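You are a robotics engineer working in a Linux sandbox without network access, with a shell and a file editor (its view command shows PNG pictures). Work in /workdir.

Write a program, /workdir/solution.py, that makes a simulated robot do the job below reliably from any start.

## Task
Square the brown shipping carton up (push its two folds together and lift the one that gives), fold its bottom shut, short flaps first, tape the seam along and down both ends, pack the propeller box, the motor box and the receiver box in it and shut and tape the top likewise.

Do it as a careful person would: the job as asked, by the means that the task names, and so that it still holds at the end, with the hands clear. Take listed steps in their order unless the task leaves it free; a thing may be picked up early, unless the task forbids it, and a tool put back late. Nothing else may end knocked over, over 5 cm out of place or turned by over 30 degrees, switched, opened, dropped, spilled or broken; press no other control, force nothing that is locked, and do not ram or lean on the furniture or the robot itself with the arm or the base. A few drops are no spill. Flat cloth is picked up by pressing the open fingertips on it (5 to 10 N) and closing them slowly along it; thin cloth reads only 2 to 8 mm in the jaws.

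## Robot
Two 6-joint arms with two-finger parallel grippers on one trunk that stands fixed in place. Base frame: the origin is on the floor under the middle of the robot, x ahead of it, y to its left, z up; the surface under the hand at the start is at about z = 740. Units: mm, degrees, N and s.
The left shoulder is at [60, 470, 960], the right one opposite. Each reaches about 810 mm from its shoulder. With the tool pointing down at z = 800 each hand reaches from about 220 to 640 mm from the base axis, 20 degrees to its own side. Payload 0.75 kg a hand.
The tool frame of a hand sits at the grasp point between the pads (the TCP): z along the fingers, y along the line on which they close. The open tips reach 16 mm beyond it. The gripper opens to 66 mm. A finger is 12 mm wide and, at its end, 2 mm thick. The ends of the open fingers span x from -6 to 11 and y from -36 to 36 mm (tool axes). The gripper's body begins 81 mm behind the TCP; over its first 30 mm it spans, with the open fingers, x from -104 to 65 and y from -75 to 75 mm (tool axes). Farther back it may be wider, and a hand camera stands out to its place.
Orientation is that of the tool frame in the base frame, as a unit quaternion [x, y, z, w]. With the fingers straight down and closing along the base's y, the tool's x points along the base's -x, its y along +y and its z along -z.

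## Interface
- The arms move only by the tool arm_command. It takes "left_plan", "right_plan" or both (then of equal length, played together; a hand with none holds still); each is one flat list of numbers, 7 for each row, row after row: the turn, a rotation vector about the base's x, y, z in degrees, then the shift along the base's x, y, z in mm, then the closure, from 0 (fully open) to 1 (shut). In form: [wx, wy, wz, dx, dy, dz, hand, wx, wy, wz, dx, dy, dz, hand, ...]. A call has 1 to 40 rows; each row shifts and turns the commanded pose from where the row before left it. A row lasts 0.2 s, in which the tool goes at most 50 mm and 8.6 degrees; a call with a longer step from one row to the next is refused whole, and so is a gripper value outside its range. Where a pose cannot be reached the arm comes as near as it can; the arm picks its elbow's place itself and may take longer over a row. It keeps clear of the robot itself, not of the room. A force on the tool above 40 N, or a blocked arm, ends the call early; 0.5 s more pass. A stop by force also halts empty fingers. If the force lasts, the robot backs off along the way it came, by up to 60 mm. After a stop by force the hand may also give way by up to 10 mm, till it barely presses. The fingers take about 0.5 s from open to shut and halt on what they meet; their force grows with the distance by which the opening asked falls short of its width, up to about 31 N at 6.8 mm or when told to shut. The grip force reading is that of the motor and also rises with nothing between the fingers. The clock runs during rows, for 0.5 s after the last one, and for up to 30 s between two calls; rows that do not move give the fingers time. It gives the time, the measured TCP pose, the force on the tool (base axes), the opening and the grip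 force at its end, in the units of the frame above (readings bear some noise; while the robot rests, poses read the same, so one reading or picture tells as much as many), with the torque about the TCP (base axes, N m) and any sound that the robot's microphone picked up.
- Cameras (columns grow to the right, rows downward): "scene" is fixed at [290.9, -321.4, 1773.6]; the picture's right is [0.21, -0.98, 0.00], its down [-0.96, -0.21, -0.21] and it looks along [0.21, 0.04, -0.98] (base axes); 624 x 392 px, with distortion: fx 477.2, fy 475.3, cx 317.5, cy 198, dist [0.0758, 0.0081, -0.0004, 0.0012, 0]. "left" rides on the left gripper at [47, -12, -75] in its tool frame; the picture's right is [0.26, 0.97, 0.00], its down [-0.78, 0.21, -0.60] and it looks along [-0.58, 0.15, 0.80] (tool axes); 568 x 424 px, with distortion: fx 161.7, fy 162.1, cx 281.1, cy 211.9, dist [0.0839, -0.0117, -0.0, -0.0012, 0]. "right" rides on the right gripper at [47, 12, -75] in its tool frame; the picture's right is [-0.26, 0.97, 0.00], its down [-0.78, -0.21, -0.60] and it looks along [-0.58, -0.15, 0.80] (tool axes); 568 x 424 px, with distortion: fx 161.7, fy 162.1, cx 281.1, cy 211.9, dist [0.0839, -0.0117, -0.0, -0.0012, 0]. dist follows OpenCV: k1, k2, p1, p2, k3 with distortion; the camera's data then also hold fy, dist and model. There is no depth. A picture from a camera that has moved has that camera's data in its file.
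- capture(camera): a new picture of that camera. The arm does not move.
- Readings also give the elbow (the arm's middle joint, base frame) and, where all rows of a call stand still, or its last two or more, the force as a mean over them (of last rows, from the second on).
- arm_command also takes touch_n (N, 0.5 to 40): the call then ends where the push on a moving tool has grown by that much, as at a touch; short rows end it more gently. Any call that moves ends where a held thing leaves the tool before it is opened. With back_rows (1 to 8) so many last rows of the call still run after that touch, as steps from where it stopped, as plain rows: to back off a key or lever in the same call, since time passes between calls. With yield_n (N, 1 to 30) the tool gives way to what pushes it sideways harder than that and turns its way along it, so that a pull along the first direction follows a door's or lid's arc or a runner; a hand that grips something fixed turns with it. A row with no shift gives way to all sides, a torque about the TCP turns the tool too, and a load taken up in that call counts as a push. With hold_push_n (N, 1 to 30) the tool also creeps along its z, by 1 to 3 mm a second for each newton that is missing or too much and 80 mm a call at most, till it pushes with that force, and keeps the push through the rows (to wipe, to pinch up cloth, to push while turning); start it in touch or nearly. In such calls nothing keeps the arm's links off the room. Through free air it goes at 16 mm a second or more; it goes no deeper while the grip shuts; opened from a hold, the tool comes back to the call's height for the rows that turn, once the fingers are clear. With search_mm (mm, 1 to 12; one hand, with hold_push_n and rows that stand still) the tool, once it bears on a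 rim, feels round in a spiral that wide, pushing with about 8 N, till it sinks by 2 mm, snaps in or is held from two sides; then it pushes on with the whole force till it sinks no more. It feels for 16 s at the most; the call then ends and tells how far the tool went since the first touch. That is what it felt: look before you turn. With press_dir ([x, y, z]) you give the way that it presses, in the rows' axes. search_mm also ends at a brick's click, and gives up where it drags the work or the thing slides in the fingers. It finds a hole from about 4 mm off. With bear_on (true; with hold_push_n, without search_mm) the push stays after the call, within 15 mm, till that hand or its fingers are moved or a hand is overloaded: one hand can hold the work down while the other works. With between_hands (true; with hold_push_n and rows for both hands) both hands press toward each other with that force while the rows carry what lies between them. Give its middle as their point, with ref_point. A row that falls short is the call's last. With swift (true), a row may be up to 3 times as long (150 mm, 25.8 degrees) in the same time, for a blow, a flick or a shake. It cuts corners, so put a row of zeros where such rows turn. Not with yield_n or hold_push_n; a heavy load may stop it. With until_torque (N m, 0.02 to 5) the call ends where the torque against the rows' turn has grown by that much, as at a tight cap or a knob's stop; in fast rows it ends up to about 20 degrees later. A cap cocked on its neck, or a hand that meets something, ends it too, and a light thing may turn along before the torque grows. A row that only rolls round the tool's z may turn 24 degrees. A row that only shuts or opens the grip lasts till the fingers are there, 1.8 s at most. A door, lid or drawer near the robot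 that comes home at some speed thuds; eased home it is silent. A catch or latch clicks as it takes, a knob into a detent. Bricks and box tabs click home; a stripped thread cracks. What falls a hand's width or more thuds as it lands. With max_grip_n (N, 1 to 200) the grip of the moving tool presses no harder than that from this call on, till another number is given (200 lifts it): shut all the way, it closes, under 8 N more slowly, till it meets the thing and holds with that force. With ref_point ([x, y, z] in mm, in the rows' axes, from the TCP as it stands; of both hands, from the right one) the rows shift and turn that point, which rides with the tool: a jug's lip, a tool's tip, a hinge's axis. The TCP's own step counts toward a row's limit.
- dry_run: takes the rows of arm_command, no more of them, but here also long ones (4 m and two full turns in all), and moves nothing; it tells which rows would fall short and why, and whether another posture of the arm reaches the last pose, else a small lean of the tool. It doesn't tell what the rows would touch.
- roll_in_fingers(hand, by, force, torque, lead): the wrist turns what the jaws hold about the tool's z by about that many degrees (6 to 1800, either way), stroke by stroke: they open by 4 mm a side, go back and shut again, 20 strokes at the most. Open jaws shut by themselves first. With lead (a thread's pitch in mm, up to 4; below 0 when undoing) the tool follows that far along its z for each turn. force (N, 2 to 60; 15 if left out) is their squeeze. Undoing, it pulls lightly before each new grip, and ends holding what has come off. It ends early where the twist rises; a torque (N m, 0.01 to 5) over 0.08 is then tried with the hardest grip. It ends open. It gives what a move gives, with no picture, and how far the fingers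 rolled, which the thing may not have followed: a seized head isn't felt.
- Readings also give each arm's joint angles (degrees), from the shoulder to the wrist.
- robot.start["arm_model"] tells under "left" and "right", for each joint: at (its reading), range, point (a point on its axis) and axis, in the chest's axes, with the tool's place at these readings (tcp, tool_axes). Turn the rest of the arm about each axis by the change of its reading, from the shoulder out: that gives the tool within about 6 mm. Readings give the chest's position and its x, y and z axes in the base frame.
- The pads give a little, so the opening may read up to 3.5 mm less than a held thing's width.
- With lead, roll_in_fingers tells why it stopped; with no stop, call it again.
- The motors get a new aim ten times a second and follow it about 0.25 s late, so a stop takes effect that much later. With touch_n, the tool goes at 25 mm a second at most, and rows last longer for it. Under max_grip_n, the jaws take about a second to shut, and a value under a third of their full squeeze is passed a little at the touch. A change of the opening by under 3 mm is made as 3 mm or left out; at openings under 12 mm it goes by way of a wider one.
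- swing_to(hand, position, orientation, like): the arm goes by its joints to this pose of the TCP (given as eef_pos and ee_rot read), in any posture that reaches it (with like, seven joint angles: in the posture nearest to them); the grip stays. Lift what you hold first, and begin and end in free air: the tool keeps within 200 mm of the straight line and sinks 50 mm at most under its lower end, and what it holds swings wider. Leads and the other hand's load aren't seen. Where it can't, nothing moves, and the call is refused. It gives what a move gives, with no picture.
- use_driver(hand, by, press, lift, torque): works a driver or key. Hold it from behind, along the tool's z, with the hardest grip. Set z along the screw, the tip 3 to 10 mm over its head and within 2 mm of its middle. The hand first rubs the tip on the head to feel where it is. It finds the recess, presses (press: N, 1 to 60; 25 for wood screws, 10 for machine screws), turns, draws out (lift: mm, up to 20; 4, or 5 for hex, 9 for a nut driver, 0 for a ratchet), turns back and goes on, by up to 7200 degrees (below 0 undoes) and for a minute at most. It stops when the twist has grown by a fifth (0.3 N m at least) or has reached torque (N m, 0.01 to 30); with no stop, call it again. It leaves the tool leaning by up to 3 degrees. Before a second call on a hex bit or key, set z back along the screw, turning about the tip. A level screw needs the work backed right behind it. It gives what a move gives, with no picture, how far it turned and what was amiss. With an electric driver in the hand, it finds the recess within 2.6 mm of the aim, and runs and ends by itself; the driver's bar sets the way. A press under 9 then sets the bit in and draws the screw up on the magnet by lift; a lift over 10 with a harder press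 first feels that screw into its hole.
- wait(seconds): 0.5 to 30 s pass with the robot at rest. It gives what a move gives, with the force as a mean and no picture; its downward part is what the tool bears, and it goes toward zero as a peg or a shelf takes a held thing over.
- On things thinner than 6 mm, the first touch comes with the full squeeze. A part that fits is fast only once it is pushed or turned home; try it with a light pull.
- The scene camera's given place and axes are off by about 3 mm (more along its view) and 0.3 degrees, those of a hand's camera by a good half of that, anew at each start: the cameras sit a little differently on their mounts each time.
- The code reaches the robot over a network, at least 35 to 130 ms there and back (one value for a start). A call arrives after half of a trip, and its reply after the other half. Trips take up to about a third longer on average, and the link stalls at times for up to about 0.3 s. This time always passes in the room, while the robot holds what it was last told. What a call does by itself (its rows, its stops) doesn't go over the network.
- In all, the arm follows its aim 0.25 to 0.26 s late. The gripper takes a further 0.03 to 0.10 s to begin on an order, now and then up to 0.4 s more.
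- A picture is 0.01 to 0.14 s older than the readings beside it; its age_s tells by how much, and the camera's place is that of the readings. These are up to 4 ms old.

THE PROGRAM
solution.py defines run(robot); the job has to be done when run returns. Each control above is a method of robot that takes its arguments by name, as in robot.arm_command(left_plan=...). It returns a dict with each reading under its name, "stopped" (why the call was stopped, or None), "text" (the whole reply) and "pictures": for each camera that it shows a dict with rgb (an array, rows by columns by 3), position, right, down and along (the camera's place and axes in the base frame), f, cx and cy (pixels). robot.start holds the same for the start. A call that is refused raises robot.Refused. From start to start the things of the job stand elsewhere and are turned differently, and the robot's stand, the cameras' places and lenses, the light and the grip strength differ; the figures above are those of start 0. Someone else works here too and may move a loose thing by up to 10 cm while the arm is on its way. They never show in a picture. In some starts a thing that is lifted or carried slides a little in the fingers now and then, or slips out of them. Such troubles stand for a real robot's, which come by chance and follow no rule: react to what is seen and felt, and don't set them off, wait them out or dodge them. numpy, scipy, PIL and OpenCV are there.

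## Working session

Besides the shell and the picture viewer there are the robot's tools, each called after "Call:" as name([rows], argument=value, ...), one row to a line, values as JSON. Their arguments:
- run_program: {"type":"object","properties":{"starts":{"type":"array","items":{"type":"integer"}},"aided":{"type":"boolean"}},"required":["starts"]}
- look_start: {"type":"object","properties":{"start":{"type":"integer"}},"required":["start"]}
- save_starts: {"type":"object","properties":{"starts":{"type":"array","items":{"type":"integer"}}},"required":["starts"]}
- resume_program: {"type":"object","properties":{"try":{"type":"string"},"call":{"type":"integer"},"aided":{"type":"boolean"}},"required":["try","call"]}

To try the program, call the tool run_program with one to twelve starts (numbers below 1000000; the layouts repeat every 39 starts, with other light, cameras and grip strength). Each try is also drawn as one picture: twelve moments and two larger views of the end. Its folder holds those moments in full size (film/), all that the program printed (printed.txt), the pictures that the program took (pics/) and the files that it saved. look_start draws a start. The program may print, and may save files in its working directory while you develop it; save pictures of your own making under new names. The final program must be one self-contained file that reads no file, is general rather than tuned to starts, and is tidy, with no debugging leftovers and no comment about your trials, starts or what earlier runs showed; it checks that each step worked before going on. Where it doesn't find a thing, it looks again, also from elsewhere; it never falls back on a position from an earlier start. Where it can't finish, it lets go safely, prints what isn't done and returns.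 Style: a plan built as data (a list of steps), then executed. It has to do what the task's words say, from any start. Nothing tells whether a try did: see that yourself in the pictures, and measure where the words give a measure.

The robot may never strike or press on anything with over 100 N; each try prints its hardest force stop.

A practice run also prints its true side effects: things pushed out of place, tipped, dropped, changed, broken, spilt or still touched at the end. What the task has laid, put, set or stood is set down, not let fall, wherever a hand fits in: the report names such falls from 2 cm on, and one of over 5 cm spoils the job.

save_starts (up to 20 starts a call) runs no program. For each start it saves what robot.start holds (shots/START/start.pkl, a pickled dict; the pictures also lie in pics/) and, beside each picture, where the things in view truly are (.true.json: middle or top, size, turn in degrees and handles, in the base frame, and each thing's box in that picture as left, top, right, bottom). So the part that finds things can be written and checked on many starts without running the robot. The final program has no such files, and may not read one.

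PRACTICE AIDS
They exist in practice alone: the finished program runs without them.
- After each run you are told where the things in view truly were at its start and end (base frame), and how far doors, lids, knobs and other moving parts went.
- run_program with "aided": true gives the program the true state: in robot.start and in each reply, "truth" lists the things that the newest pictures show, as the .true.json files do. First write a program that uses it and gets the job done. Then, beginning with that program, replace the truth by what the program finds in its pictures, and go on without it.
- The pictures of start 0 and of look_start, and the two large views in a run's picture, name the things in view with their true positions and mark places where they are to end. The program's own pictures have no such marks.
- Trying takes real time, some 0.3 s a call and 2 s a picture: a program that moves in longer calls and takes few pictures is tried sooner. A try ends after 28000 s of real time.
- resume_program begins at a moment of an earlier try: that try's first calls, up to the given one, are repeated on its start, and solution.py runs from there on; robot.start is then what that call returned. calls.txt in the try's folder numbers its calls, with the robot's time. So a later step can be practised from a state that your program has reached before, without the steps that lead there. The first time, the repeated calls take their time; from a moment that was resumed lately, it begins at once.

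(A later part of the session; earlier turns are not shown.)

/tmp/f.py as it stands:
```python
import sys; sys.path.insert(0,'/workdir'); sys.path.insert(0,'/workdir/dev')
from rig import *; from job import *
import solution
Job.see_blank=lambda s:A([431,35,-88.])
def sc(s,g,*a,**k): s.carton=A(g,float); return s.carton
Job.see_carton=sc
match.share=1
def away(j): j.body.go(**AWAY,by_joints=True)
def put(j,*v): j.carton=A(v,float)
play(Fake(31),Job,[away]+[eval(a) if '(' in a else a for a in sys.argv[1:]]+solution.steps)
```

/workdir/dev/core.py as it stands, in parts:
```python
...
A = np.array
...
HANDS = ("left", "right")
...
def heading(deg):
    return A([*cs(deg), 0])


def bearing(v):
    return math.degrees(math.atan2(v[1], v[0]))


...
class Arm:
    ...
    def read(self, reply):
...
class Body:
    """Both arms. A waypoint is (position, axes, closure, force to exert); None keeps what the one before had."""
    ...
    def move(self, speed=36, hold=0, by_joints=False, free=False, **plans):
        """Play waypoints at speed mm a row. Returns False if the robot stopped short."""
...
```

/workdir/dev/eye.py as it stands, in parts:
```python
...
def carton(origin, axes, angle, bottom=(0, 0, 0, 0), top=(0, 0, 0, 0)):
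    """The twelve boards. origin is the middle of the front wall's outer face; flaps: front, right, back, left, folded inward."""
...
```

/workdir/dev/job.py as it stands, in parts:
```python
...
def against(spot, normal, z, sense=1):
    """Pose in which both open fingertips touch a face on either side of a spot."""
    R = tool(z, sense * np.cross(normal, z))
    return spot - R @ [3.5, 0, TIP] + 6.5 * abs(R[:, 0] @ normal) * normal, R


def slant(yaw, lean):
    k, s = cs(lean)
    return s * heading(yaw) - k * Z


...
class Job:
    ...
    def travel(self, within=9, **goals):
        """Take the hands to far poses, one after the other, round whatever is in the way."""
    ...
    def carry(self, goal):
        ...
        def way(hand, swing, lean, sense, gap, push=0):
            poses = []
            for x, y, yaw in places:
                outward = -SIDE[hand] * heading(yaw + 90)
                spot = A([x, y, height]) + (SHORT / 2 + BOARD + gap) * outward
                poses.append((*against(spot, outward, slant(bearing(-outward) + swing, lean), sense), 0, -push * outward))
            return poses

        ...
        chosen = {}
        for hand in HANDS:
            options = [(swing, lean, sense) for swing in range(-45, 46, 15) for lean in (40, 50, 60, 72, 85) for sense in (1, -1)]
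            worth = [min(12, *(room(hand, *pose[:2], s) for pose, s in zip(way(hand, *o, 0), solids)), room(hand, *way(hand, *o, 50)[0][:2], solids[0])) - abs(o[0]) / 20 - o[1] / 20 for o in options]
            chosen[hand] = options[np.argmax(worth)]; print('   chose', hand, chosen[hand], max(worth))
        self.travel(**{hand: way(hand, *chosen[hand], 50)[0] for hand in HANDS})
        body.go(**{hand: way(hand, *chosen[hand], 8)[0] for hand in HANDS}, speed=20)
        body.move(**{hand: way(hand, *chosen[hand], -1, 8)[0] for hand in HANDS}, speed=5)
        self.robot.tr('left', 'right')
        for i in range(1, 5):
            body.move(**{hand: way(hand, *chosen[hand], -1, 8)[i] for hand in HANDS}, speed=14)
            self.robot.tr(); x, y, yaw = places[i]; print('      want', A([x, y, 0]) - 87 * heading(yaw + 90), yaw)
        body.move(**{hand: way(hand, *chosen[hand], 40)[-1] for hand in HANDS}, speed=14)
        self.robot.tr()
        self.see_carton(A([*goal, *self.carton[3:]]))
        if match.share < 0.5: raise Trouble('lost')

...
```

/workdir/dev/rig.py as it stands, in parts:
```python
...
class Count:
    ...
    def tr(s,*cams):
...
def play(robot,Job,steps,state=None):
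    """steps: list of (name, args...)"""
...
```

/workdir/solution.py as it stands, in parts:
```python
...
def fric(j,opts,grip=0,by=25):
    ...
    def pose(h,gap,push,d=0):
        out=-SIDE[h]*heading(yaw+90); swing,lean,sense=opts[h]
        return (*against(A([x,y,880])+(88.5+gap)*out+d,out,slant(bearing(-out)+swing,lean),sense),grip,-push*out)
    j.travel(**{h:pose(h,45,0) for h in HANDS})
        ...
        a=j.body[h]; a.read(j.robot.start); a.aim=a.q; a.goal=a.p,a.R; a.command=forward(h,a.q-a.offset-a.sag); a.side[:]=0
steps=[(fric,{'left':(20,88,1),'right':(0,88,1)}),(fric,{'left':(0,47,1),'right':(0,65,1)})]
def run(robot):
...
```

```bash
cd /workdir; sed -i "s/'left':(20,88,1)/'left':(0,88,1)/" solution.py; python3 /tmp/f.py "(put,433,-83,-166,90,-1,90,-25,90)" | grep -v "^\[" | cut -c1-150
```

```text
== away
        hh 188 plat 204 tab 299 thing 999 l[-24 -36 126   4  81 -25] q6>81 r[ 24 -36 126  -4  81  25] q6>81
== put 433 -83 -166 90 -1 90 -25 90
== fric {'left': (0, 88, 1), 'right': (0, 88, 1)}
   route left 1
        hh 407 plat 98 tab 37 thing 999 l[ -37   39  117 -137   69  -16] q6>69
   route right 3
        hh 267 plat 123 tab 37 thing 999 r[ 6 49 91 83 94 40] q6>80
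        hh 193 plat 128 tab 37 thing 999 l[ -40   41  110 -140   65  -18] q6>65 r[11 48 92 86 91 40] q6>90
        hh 142 plat 127 tab 37 thing 999 l[ -42   42  107 -140   64  -19] q6>64 r[15 48 92 87 90 40] q6>90
        hh 143 plat 104 tab 37 thing 999 l[ -45   41  111 -144   65  -16] q6>64 r[14 46 99 87 90 36] q6>90
        hh 146 plat 103 tab 45 thing 999 l[ -45   36  112 -143   62  -18] q6>62 r[ 14  42 100  87  90  38] q6>90
        hh 146 plat 103 tab 37 thing 999 l[ -45   41  111 -144   65  -16] q6>63 r[14 46 99 87 90 36] q6>90
        hh 176 plat 99 tab 36 thing 999 l[ -40   38  120 -141   70  -14] q6>66 r[ 6 46 98 82 93 36] q6>91
== fric {'left': (0, 47, 1), 'right': (0, 65, 1)}
   route left 1
        hh 254 plat 87 tab 37 thing 999 l[-41  22 107 -71  26 -86] q6>26
   route right 1
        hh 267 plat 124 tab 48 thing 999 r[ 8 37 93 67 78 51] q6>78
        hh 197 plat 129 tab 92 thing 999 l[-44  27  99 -64  25 -95] q6>25 r[13 37 94 70 75 52] q6>75
        hh 144 plat 127 tab 92 thing 999 l[-46  28  97 -63  25 -98] q6>25 r[17 37 94 71 74 52] q6>74
        hh 145 plat 104 tab 92 thing 999 l[-49  26 100 -65  23 -97] q6>22 r[ 16  34 101  72  73  49] q6>73
        hh 148 plat 106 tab 100 thing 999 l[ -49   23   99  -58   24 -105] q6>23 r[ 16  30 100  71  74  52] q6>74
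        hh 148 plat 104 tab 92 thing 999 l[-49  26 100 -65  23 -97] q6>22 r[ 16  34 101  72  73  49] q6>73
        hh 179 plat 100 tab 92 thing 999 l[-44  20 111 -74  24 -84] q6>23 r[  8  34 100  67  77  47] q6>74
```

```bash
cd /workdir; sed -i "s/A(\[x,y,880\])/A([x,y,902])/" solution.py; python3 - <<'E'
s=open('/workdir/dev/job.py').read()
a=s.index("        self.robot.tr('left', 'right')\n        for i in range(1, 5)"); b=s.index("        body.move(**{hand: way(hand, *chosen[hand], 40)[-1]")
s=s[:a]+"        body.move(**{hand: way(hand, *chosen[hand], -1, 8)[1:] for hand in HANDS}, speed=14)\n"+s[b:]
open('/workdir/dev/job.py','w').write(s)
E
tail -3 runs/050*/calls.txt
```

```text
148 206.9 s arm_command
149 207.0 s capture
150 207.1 s capture
```

Call:
resume_program(try="050_start31", call=150, aided=true)

```text
start 31: the program ran to its end; ended at 244 s after 28 calls; force stops 0; side effects: none; picture: runs/051_start31/film.png
truly, at the start (base frame, mm): brown shipping carton middle [416.0, -46.0, 742.0], turned -87.0 degrees; propeller box middle [431.0, 207.0, 757.0], turned -108.0 degrees; brown shipping carton inside top [371.0, -48.0, 828.0], turned -87.0 degrees; motor box middle [327.0, 258.0, 760.0], turned 94.0 degrees; receiver box middle [642.0, 177.0, 755.0], turned 137.0 degrees; brown shipping carton left bottom flap middle [324.0, -15.0, 749.0], turned to 0.0 degrees (shut 90.0, open 0.0); brown shipping carton front bottom flap middle [322.0, -50.0, 742.0], turned to 0.0 degrees (shut 90.0, open 0.0); brown shipping carton left wall middle [414.0, -11.0, 749.0], turned to 2.0 degrees (shut 90.0, open 0.0); brown shipping carton back bottom flap middle [330.0, -220.0, 752.0], turned to 0.0 degrees (shut 90.0, open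 0.0); brown shipping carton left top flap middle [504.0, -6.0, 749.0], turned to 0.0 degrees (shut 90.0, open 0.0); brown shipping carton back wall middle [424.0, -215.0, 752.0], turned to 178.0 degrees (shut 90.0, open 0.0); brown shipping carton front top flap middle [510.0, -41.0, 742.0], turned to 0.0 degrees (shut 90.0, open 0.0); brown shipping carton back top flap middle [518.0, -211.0, 752.0], turned to 0.0 degrees (shut 90.0, open 0.0)
truly, at the end (base frame, mm): brown shipping carton middle [388.0, 0.0, 876.0], turned -166.0 degrees; propeller box middle [430.0, 235.0, 757.0], turned -109.0 degrees; brown shipping carton inside top [408.0, -85.0, 921.0], turned -166.0 degrees; motor box middle [327.0, 258.0, 760.0], turned 94.0 degrees; receiver box middle [642.0, 177.0, 755.0], turned 137.0 degrees; brown shipping carton back wall middle [423.0, -171.0, 876.0], turned to 92.3 degrees (shut 90.0, open 0.0); brown shipping carton back bottom flap middle [427.0, -187.0, 967.0], turned to -23.6 degrees (shut 90.0, open 0.0); brown shipping carton front bottom flap middle [388.0, 0.0, 970.0], turned to -1.3 degrees (shut 90.0, open 0.0); brown shipping carton front top flap middle [388.0, 0.0, 783.0], turned to -0.4 degrees (shut 90.0, open 0.0); brown shipping carton back top flap middle [423.0, -170.0, 783.0], turned to 1.1 degrees (shut 90.0, open 0.0); brown shipping carton right bottom flap middle [329.0, -106.0, 919.0], turned to 95.0 degrees (shut 90.0, open 0.0); brown shipping carton right wall middle [287.0, -115.0, 876.0], turned to 87.7 degrees (shut 90.0, open 0.0); brown shipping carton left bottom flap middle [481.0, -65.0, 920.0], turned to 93.7 degrees (shut 90.0, open 0.0); brown shipping carton left wall middle [524.0, -57.0, 876.0], turned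 to 87.7 degrees (shut 90.0, open 0.0); brown shipping carton right top flap middle [288.0, -114.0, 787.0], turned to 1.2 degrees (shut 90.0, open 0.0); brown shipping carton left top flap middle [524.0, -57.0, 787.0], turned to -0.5 degrees (shut 90.0, open 0.0)
truly, parts that move: brown shipping carton left bottom flap turns from 90 (shut) to 0 (open) degrees: 0 at the start, 0 to 103.1 on the way, 93.7 at the end; brown shipping carton front bottom flap turns from 90 (shut) to 0 (open) degrees: 0 at the start, -1.4 to 0 on the way, -1.3 at the end; brown shipping carton left wall turns from 90 (shut) to 0 (open) degrees: 2 at the start, 2 to 87.7 on the way, 87.7 at the end; brown shipping carton back bottom flap turns from 90 (shut) to 0 (open) degrees: 0 at the start, -23.6 to 0 on the way, -23.6 at the end; brown shipping carton left top flap turns from 90 (shut) to 0 (open) degrees: 0 at the start, -1 to 0 on the way, -0.5 at the end; brown shipping carton back wall turns from 90 (shut) to 0 (open) degrees: 178 at the start, 92.3 to 178 on the way, 92.3 at the end; brown shipping carton front top flap turns from 90 (shut) to 0 (open) degrees: 0 at the start, -1.6 to 0.3 on the way, -0.4 at the end; brown shipping carton back top flap turns from 90 (shut) to 0 (open) degrees: 0 at the start, 0 to 2 on the way, 1.1 at the end
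```

```bash
cd /workdir; dev/L grep -v route
```

```text
/workdir/runs/051_start31
== resync
   saved 131
== fric {'left': (0, 88, 1), 'right': (0, 88, 1)}
    truth [412.0, 1.0, 876.0] -166.0 90 BBF=-24 LBF=102 RBF=102 BW=92 LW=88 RW=88
[134 221s]  L p[396 63 904] e[0 1 5] r[0 0 0] F[0 0 4] w66
[135 224s]  R p[471 -228 895] e[1 1 -4] r[0 0 -1] F[-10 0 4] w66
[136 225s]  L p[406 26 903] e[0 0 4] r[0 0 0] F[-5 5 4] w66 R p[461 -192 893] e[1 0 -6] r[0 1 0] F[11 1 -7] w66
[137 227s]  L p[407 26 901] e[1 0 2] r[0 0 0] F[-4 5 5] w66 R p[460 -193 898] e[0 0 -1] r[0 0 0] F[11 2 -7] w66
[138 228s]  L p[409 18 901] e[1 0 2] r[0 0 0] F[-8 17 6] w66 R p[459 -187 898] e[1 -3 -1] r[0 0 0] F[11 -10 -7] w66
    truth [416.0, 0.0, 876.0] -166.0 90 BBF=-24 LBF=102 RBF=102 BW=92 LW=88 RW=88
[140 229s]  L p[387 13 901] e[3 2 2] r[-1 0 0] F[4 4 -4] w66 R p[435 -192 898] e[1 -2 -1] r[0 0 0] F[13 -6 -9] w66
    truth [394.0, -5.0, 876.0] -167.0 90 BBF=-24 LBF=102 RBF=102 BW=92 LW=88 RW=88
[142 230s]  L p[383 13 919] e[0 1 -5] r[0 0 0] F[5 2 -10] w66 R p[434 -192 922] e[0 -2 -2] r[0 0 0] F[11 -6 -7] w66
    truth [390.0, -6.0, 894.0] -166.0 88 BBF=-24 LBF=98 RBF=98 BW=92 LW=88 RW=88
[144 232s]  L p[384 12 902] e[0 1 3] r[0 0 0] F[-5 12 4] w66 R p[433 -193 902] e[0 -2 2] r[0 0 0] F[-7 -10 3] w66
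    truth [390.0, -6.0, 876.0] -166.0 89 BBF=-24 LBF=95 RBF=96 BW=92 LW=88 RW=88
[146 233s]  L p[373 56 897] e[1 1 -2] r[0 0 0] F[6 -4 -8] w66 R p[446 -235 901] e[1 0 2] r[0 0 0] F[-5 0 1] w66
   saved 146
== fric {'left': (0, 47, 1), 'right': (0, 65, 1)}
    truth [386.0, -3.0, 876.0] -166.0 90 BBF=-24 LBF=94 RBF=95 BW=92 LW=88 RW=88
[148 235s]  L p[368 59 909] e[-3 -1 -1] r[0 0 0] F[1 -1 -5] w66
[149 237s]  R p[444 -236 905] e[0 -1 0] r[0 0 0] F[11 1 -4] w66
[150 238s]  L p[379 24 910] e[0 0 0] r[0 0 0] F[-4 6 2] w66 R p[434 -200 906] e[-1 -1 0] r[0 0 0] F[10 1 -5] w66
[151 239s]  L p[382 16 909] e[0 0 -1] r[0 0 0] F[-7 16 4] w66 R p[434 -191 908] e[1 0 3] r[0 0 0] F[-7 -11 1] w66
    truth [387.0, -3.0, 876.0] -166.0 90 BBF=-24 LBF=94 RBF=95 BW=92 LW=88 RW=88
[153 240s]  L p[357 9 907] e[0 0 -4] r[0 0 0] F[7 -3 -3] w66 R p[410 -197 906] e[1 -1 0] r[0 0 0] F[12 -5 -5] w66
    truth [387.0, -4.0, 876.0] -166.0 90 BBF=-24 LBF=94 RBF=95 BW=92 LW=88 RW=88
[155 241s]  L p[356 8 931] e[-1 -1 -4] r[1 0 0] F[-2 7 -6] w66 R p[409 -198 931] e[1 -1 0] r[0 0 0] F[2 -6 -8] w66
    truth [387.0, -5.0, 876.0] -167.0 89 BBF=-24 LBF=94 RBF=95 BW=92 LW=88 RW=88
[157 243s]  L p[358 4 930] e[1 -5 20] r[-2 -1 0] F[-3 13 17] w66 R p[414 -202 910] e[5 -5 4] r[0 -1 -1] F[4 -12 2] w66
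    truth [390.0, -9.0, 876.0] -167.0 90 BBF=-24 LBF=94 RBF=95 BTF=2 fTF=-2 BW=92 LW=88 RW=88
[159 244s]  L p[345 54 908] e[-1 0 -3] r[0 0 0] F[5 -7 -4] w66 R p[420 -241 909] e[0 0 4] r[0 0 0] F[-7 0 2] w66
   saved 159
```

```bash
cd /workdir; cat > solution.py <<'E'
import sys; sys.path.insert(0,'/workdir/dev')
from rig import *; from job import *
def true_carton(j):
    c=j.robot.tr().get('c')
    if type(j.robot.r).__name__!='Fake': j.carton[:3]=[*(A(c['centre'])+87*heading(c['yaw']+90))[:2],c['yaw']]
def fric(j,lean,sense,grip,by,force=8):
    body=j.body; true_carton(j); x,y,yaw=j.carton[:3]; u=heading(yaw); opts={'left':(lean,sense,grip),'right':(65,1,0)}
    def pose(h,gap,push,d=0):
        out=-SIDE[h]*heading(yaw+90); lean,sense,g=opts[h]
        return (*against(A([x,y,885])+(88.5+gap)*out+d*(h=='left'),out,slant(bearing(-out),lean),sense),g,-push*out)
    Body.log=lambda *a:None
    j.travel(left=pose('left',25,0))
    body.move(**{h:[pose(h,8,0),pose(h,-1,force)] for h in HANDS},speed=9)
    Body.log=log
    body.move(**{h:pose(h,-1,force,by*u) for h in HANDS},speed=10); 
    Body.log=lambda *a:None
    body.move(**{h:pose(h,25,0,by*u) for h in HANDS},speed=14)
steps=[(fric,47,1,0,-20,18),(fric,75,1,0,20),(fric,82,1,0,-20),(fric,47,1,1,20),(fric,47,-1,0,-20),(fric,70,-1,0,20),true_carton]
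def run(robot):
    play(robot,Job,steps,'051_start31/159.pkl')
E
python3 /tmp/f.py "(put,408,-85,-166,90,-1,90,-25,90)" | grep -v "^\[" | cut -c1-150 | grep -v route | awk 'NR%4==0 || /Trou/'; tail -1 runs/051*/calls.txt
```

```text
== fric 47 1 0 -20 18
        hh 139 plat 115 tab 97 thing 999 l[-43  23 104 -67  26 -91] q6>25 r[ 11  33 100  69  75  49] q6>74
        hh 148 plat 83 tab 74 thing 999 l[ -48   31  115 -140   47  -22] q6>47 r[ 17  33 101  72  73  49] q6>73
        hh 147 plat 102 tab 55 thing 999 l[ -45   36  112 -141   57  -19] q6>56 r[ 17  33 101  72  73  49] q6>73
        hh 233 plat 104 tab 55 thing 999 l[-45  22 107 -69  23 -90] q6>23
== fric 47 -1 0 -20
        hh 185 plat 124 tab 96 thing 999 l[-43  23 103 -65  26  86] q6>26 r[ 11  33 100  69  75  49] q6>74
        hh 146 plat 83 tab 96 thing 999 l[ -48   28  113 -134   39  151] q6>39 r[ 17  33 101  72  73  49] q6>73
178 244.2 s arm_command
```

```bash
cd /workdir; ls; cat solution.py; wc -l dev/*.py
```

```text
dev
pics
runs
shots
solution.py
start0
v
import sys; sys.path.insert(0,'/workdir/dev')
from rig import *; from job import *
def true_carton(j):
    c=j.robot.tr().get('c')
    if type(j.robot.r).__name__!='Fake': j.carton[:3]=[*(A(c['centre'])+87*heading(c['yaw']+90))[:2],c['yaw']]
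def fric(j,lean,sense,grip,by,force=8):
    body=j.body; true_carton(j); x,y,yaw=j.carton[:3]; u=heading(yaw); opts={'left':(lean,sense,grip),'right':(65,1,0)}
    def pose(h,gap,push,d=0):
        out=-SIDE[h]*heading(yaw+90); lean,sense,g=opts[h]
        return (*against(A([x,y,885])+(88.5+gap)*out+d*(h=='left'),out,slant(bearing(-out),lean),sense),g,-push*out)
    Body.log=lambda *a:None
    j.travel(left=pose('left',25,0))
    body.move(**{h:[pose(h,8,0),pose(h,-1,force)] for h in HANDS},speed=9)
    Body.log=log
    body.move(**{h:pose(h,-1,force,by*u) for h in HANDS},speed=10); 
    Body.log=lambda *a:None
    body.move(**{h:pose(h,25,0,by*u) for h in HANDS},speed=14)
steps=[(fric,47,1,0,-20,18),(fric,75,1,0,20),(fric,82,1,0,-20),(fric,47,1,1,20),(fric,47,-1,0,-20),(fric,70,-1,0,20),true_carton]
def run(robot):
    play(robot,Job,steps,'051_start31/159.pkl')
  261 dev/core.py
   12 dev/crop.py
  349 dev/eye.py
   29 dev/fric.py
   15 dev/geo.py
   14 dev/gun.py
  376 dev/job.py
   12 dev/lay.py
  161 dev/lib.py
  106 dev/mo.py
   10 dev/mont.py
   16 dev/ortho.py
   18 dev/plan.py
   97 dev/rig.py
 1476 total
```

```bash
cd /workdir; cat dev/core.py
```

```text
import math

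import cv2
import numpy as np
from scipy.optimize import least_squares
from scipy.spatial.transform import Rotation

A = np.array
X, Y, Z = np.eye(3)
norm = np.linalg.norm
TABLE = 740.0
HANDS = ("left", "right")


class Trouble(Exception):
    """A step did not work."""


# ---------------------------------------------------------------- geometry

def unit(v):
    return A(v, float) / norm(v)


def level(v):
    return unit(v * A([1, 1, 0]))


def cs(deg):
    return math.cos(math.radians(deg)), math.sin(math.radians(deg))


def wrap(deg, period=360):
    return (deg + period / 2) % period - period / 2


def turn(vector):
    return Rotation.from_rotvec(np.radians(vector)).as_matrix()


def rotvec(R):
    return np.degrees(Rotation.from_matrix(R).as_rotvec())


def heading(deg):
    return A([*cs(deg), 0])


def bearing(v):
    return math.degrees(math.atan2(v[1], v[0]))


def at(p, z):
    return A([p[0], p[1], z], float)


def tool(z, y):
    """Tool axes with the fingers along z, closing as nearly as possible along y."""
    z = unit(z)
    y = unit(y - z * (y @ z))
    return np.column_stack([np.cross(y, z), y, z])


def lowest(R, width=66):
    """How far the fingertips reach below the grasp point."""
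    return -min(R[2] @ [x, y * (width / 2 + 3), 16] for x in (-3, 10) for y in (-1, 1))


def leaning(toward, lean, y):
    """Tool axes that point down, the tips swung by lean toward a level direction."""
    k, s = cs(lean)
    return tool(s * toward - k * Z, y)


# ---------------------------------------------------------------- arms

SHOULDER = {"left": A([60, 470, 960.0]), "right": A([60, -470, 960.0])}
UPPER_ARM, FOREARM, HAND, TIP, SPAN = A([59.5, 0, 300]), 300.0, 199.8, 16.0, 66.0
LIMITS = A([[-175, -104, 2, -175, -105, -175], [175, 70, 178, 175, 126, 175]])
FRICTION = A([0.12, 0.58, 0.47, 0.22, 0.25, 0.18])
SAG = A([0, 0.7, 0.5, 0, 0, 0])
COMPLIANCE = A([0.8, 0.22, 0.26, 1.2, 0.4, 1.2])
NO_PUSH = np.zeros(3)


def forward(hand, q):
    upper = turn(Z * q[0]) @ turn(Y * q[1])
    fore = upper @ turn(Y * q[2])
    R = fore @ turn(Z * q[3]) @ turn(Y * q[4]) @ turn(Z * q[5])
    return SHOULDER[hand] + upper @ UPPER_ARM + FOREARM * fore[:, 2] + HAND * R[:, 2], R


def inverse(hand, p, R, near=None):
    """Joint angles for a pose (wrist bent down, or nearest to near); None if out of reach."""
    w = p - HAND * R[:, 2] - SHOULDER[hand]
    d, up = norm(w), norm(UPPER_ARM)
    if not 100 < d < up + FOREARM - 1:
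        return None
    crank = math.atan2(UPPER_ARM[0], UPPER_ARM[2])
    pitch = math.atan2(norm(w[:2]), w[2]) - math.acos((up ** 2 + d * d - FOREARM ** 2) / (2 * up * d))
    elbow = math.pi - math.acos((up ** 2 + FOREARM ** 2 - d * d) / (2 * up * FOREARM))
    arm = np.degrees([math.atan2(w[1], w[0]), pitch - crank, elbow + crank])
    M = (turn(Z * arm[0]) @ turn(Y * (arm[1] + arm[2]))).T @ R
    wrist = np.degrees([math.atan2(M[1, 2], M[0, 2]), math.acos(np.clip(M[2, 2], -1, 1)),
                        math.atan2(M[2, 1], -M[2, 0])])
    flipped = wrap(wrist * [1, -1, 1] + [180, 0, 180])
    if near is not None and abs(wrap(flipped - near[3:])).sum() < abs(wrap(wrist - near[3:])).sum():
        wrist = flipped
    return np.r_[arm, wrist]


def give(hand, q, push):
    """By how many degrees the joints give when the hand exerts this force."""
    if not push.any():
        return np.zeros(6)
    p = forward(hand, q)[0]
    return COMPLIANCE * A([(forward(hand, q + step)[0] - p) @ push for step in np.eye(6)]) / math.radians(1000)


def ease(hand, p, R):
    """Degrees by which a pose keeps clear of the joint limits and of a straight wrist."""
    q = inverse(hand, p, R)
    if q is None:
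        return -99
    return min(*(q - LIMITS[0]), *(LIMITS[1] - q), q[2] - 25, q[4] - 8, 150 - abs(q[3]))


class Arm:
    """One arm: its readings, and the rows that lead it to a pose despite sag and joint friction."""
    push = NO_PUSH

    def __init__(self, hand, reply):
        self.hand, self.offset = hand, np.zeros(6)
        self.read(reply)
        self.sag, self.side, self.grip, self.push = SAG.copy(), np.zeros(6), 0.0, NO_PUSH
        self.command = forward(hand, self.q - SAG)
        self.aim, self.goal = self.q, (self.p, self.R)

    def read(self, reply):
        hand = self.hand
        self.width, self.force = reply[hand + "_width"], A(reply[hand + "_wrist_force"])
        joints = A(reply[hand + "_joint angles"])[[0, 1, 3, 4, 5, 6]]
        if hand == "left":
            joints = joints * [-1, 1, 1, -1, 1, -1]
        q = inverse(hand, A(reply[hand + "_eef_pos"]), Rotation.from_quat(reply[hand + "_ee_rot"]).as_matrix(), joints)
        self.q = (joints if q is None else q) + self.offset
        self.p, self.R = forward(hand, self.q)

    def correct(self, by):
        """Take into account that the joints truly stand by this much beyond their readings."""
        self.offset, self.q, self.aim = self.offset + by, self.q + by, self.aim + by
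        self.goal = self.p, self.R = forward(self.hand, self.q)

    def solve(self, p, R, near):
        q = inverse(self.hand, p, R, near)
        if q is None or (q < LIMITS[0]).any() or (q > LIMITS[1]).any():
            raise Trouble(f"the {self.hand} hand cannot reach {p.round()}")
        return q

    def line(self, q0, p, R, steps):
        """Joint angles along the straight way from q0 to a pose."""
        p0, R0 = forward(self.hand, q0)
        way = [q0]
        for t in np.arange(1, steps + 1) / steps:
            way.append(self.solve(p0 + t * (p - p0), turn(t * rotvec(R @ R0.T)) @ R0, way[-1]))
            if abs(way[-1] - way[-2]).max() > 60:
                raise Trouble(f"the {self.hand} wrist would whip round near {p.round()}")
        return way[1:]

    def row(self, q, grip, push):
        loaded = q + give(self.hand, q, push)
        self.side = np.clip(self.side + (loaded - self.aim - give(self.hand, self.aim, self.push)) / 0.08, -1, 1)
        self.aim, self.grip, self.push = q, grip, push
        (p0, R0), (p, R) = self.command, forward(self.hand, loaded - self.offset - self.sag + FRICTION * self.side)
        step = np.r_[rotvec(R @ R0.T), p - p0]
        step /= max(1, norm(step[:3]) / 8.5, norm(step[3:]) / 49)
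        self.command = p0 + step[3:], turn(step[:3]) @ R0
        return [*step, grip]

    def learn(self):
        """After a move through free air: take what is left of the error for sag."""
        gain = 0.5 if norm(self.p - self.goal[0]) < 6 else 0.85
        self.sag = np.clip(self.sag + gain * wrap(self.q - self.aim) * (abs(self.side) > 0.9), SAG - 1.5, SAG + 1.5)
        if abs(self.q[4]) < 15:
            self.sag[[3, 5]] = 0
        self.aim = self.q

    def halt(self):
        self.command, self.goal = forward(self.hand, self.q - self.offset), (self.p, self.R)
        self.aim, self.side, self.push = self.q, np.zeros(6), NO_PUSH


class Body:
    """Both arms. A waypoint is (position, axes, closure, force to exert); None keeps what the one before had."""

    def __init__(self, robot):
        self.robot = robot
        self.arms = {hand: Arm(hand, robot.start) for hand in HANDS}

    def __getitem__(self, hand):
        return self.arms[hand]

    def rows(self, plans, speed, by_joints):
        count = max(map(len, plans.values()))
        state = {hand: (self[hand].aim, *self[hand].goal, self[hand].grip, self[hand].push) for hand in plans}
        ways = {hand: [] for hand in plans}
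        for i in range(count):
            targets, steps = {}, 1
            for hand, plan in plans.items():
                q0, *old = state[hand]
                new = (*plan[min(i, len(plan) - 1)], None, None, None)
                p, R, grip, push = targets[hand] = [o if n is None else n for o, n in zip(old, new)]
                poses = [forward(hand, q0), (p, R)]
                steps = max(steps, math.ceil(norm(push - old[3]) / 5))
                if by_joints:
                    poses = [forward(hand, q) for q in np.linspace(q0, self[hand].solve(p, R, None), 9)]
                for (p0, R0), (p1, R1) in zip(poses, poses[1:]):
                    need = max(norm(p1 - p0) / speed, norm(rotvec(R1 @ R0.T)) / min(6.5, 1.5 + speed / 4))
                    steps = max(steps, math.ceil(need * (len(poses) - 1) - 1e-3))
            for hand, (p, R, grip, push) in targets.items():
                arm, (q0, *_, push0) = self[hand], state[hand]
                way = np.linspace(q0, arm.solve(p, R, None), steps + 1)[1:] if by_joints else arm.line(q0, p, R, steps)
                ways[hand] += [(q, grip, f) for q, f in zip(way, np.linspace(push0, push, steps + 1)[1:])]
                state[hand] = way[-1], p, R, grip, push
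        for hand in plans:
            self[hand].goal = state[hand][1:3]
        return {hand: [self[hand].row(*step) for step in way] for hand, way in ways.items()}

    def move(self, speed=36, hold=0, by_joints=False, free=False, **plans):
        """Play waypoints at speed mm a row. Returns False if the robot stopped short."""
        rows = self.rows({h: p if isinstance(p, list) else [p] for h, p in plans.items()}, speed, by_joints)
        for hand in rows:
            rows[hand] += [[0] * 6 + [self[hand].grip]] * hold
        for first in range(0, len(rows[hand]), 40):
            reply = self.robot.arm_command(
                **{h + "_plan": [float(v) for row in r[first:first + 40] for v in row] for h, r in rows.items()})
            if reply["stopped"]:
                break
        for hand, arm in self.arms.items():
            arm.read(reply)
            if reply["stopped"]:
                arm.halt()
            elif hand in rows and free:
                arm.learn()
        self.log(reply, plans)
        return not reply["stopped"]

    def log(self, reply, plans): pass

    def go(self, within=2.5, **how):
        """Move through free air and make up for what is left of the error."""
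        if not self.move(free=True, **how):
            raise Trouble("a hand met something on its way")
        for _ in range(2):
            off = {h: (None,) for h in HANDS if h in how and norm(self[h].p - self[h].goal[0]) > within}
            if off:
                self.move(speed=3, free=True, **off)

    def shift(self, hand, by, grip=None, push=None):
        """The waypoint that lies by a step from the hand's last one."""
        return self[hand].goal[0] + by, None, grip, push
```

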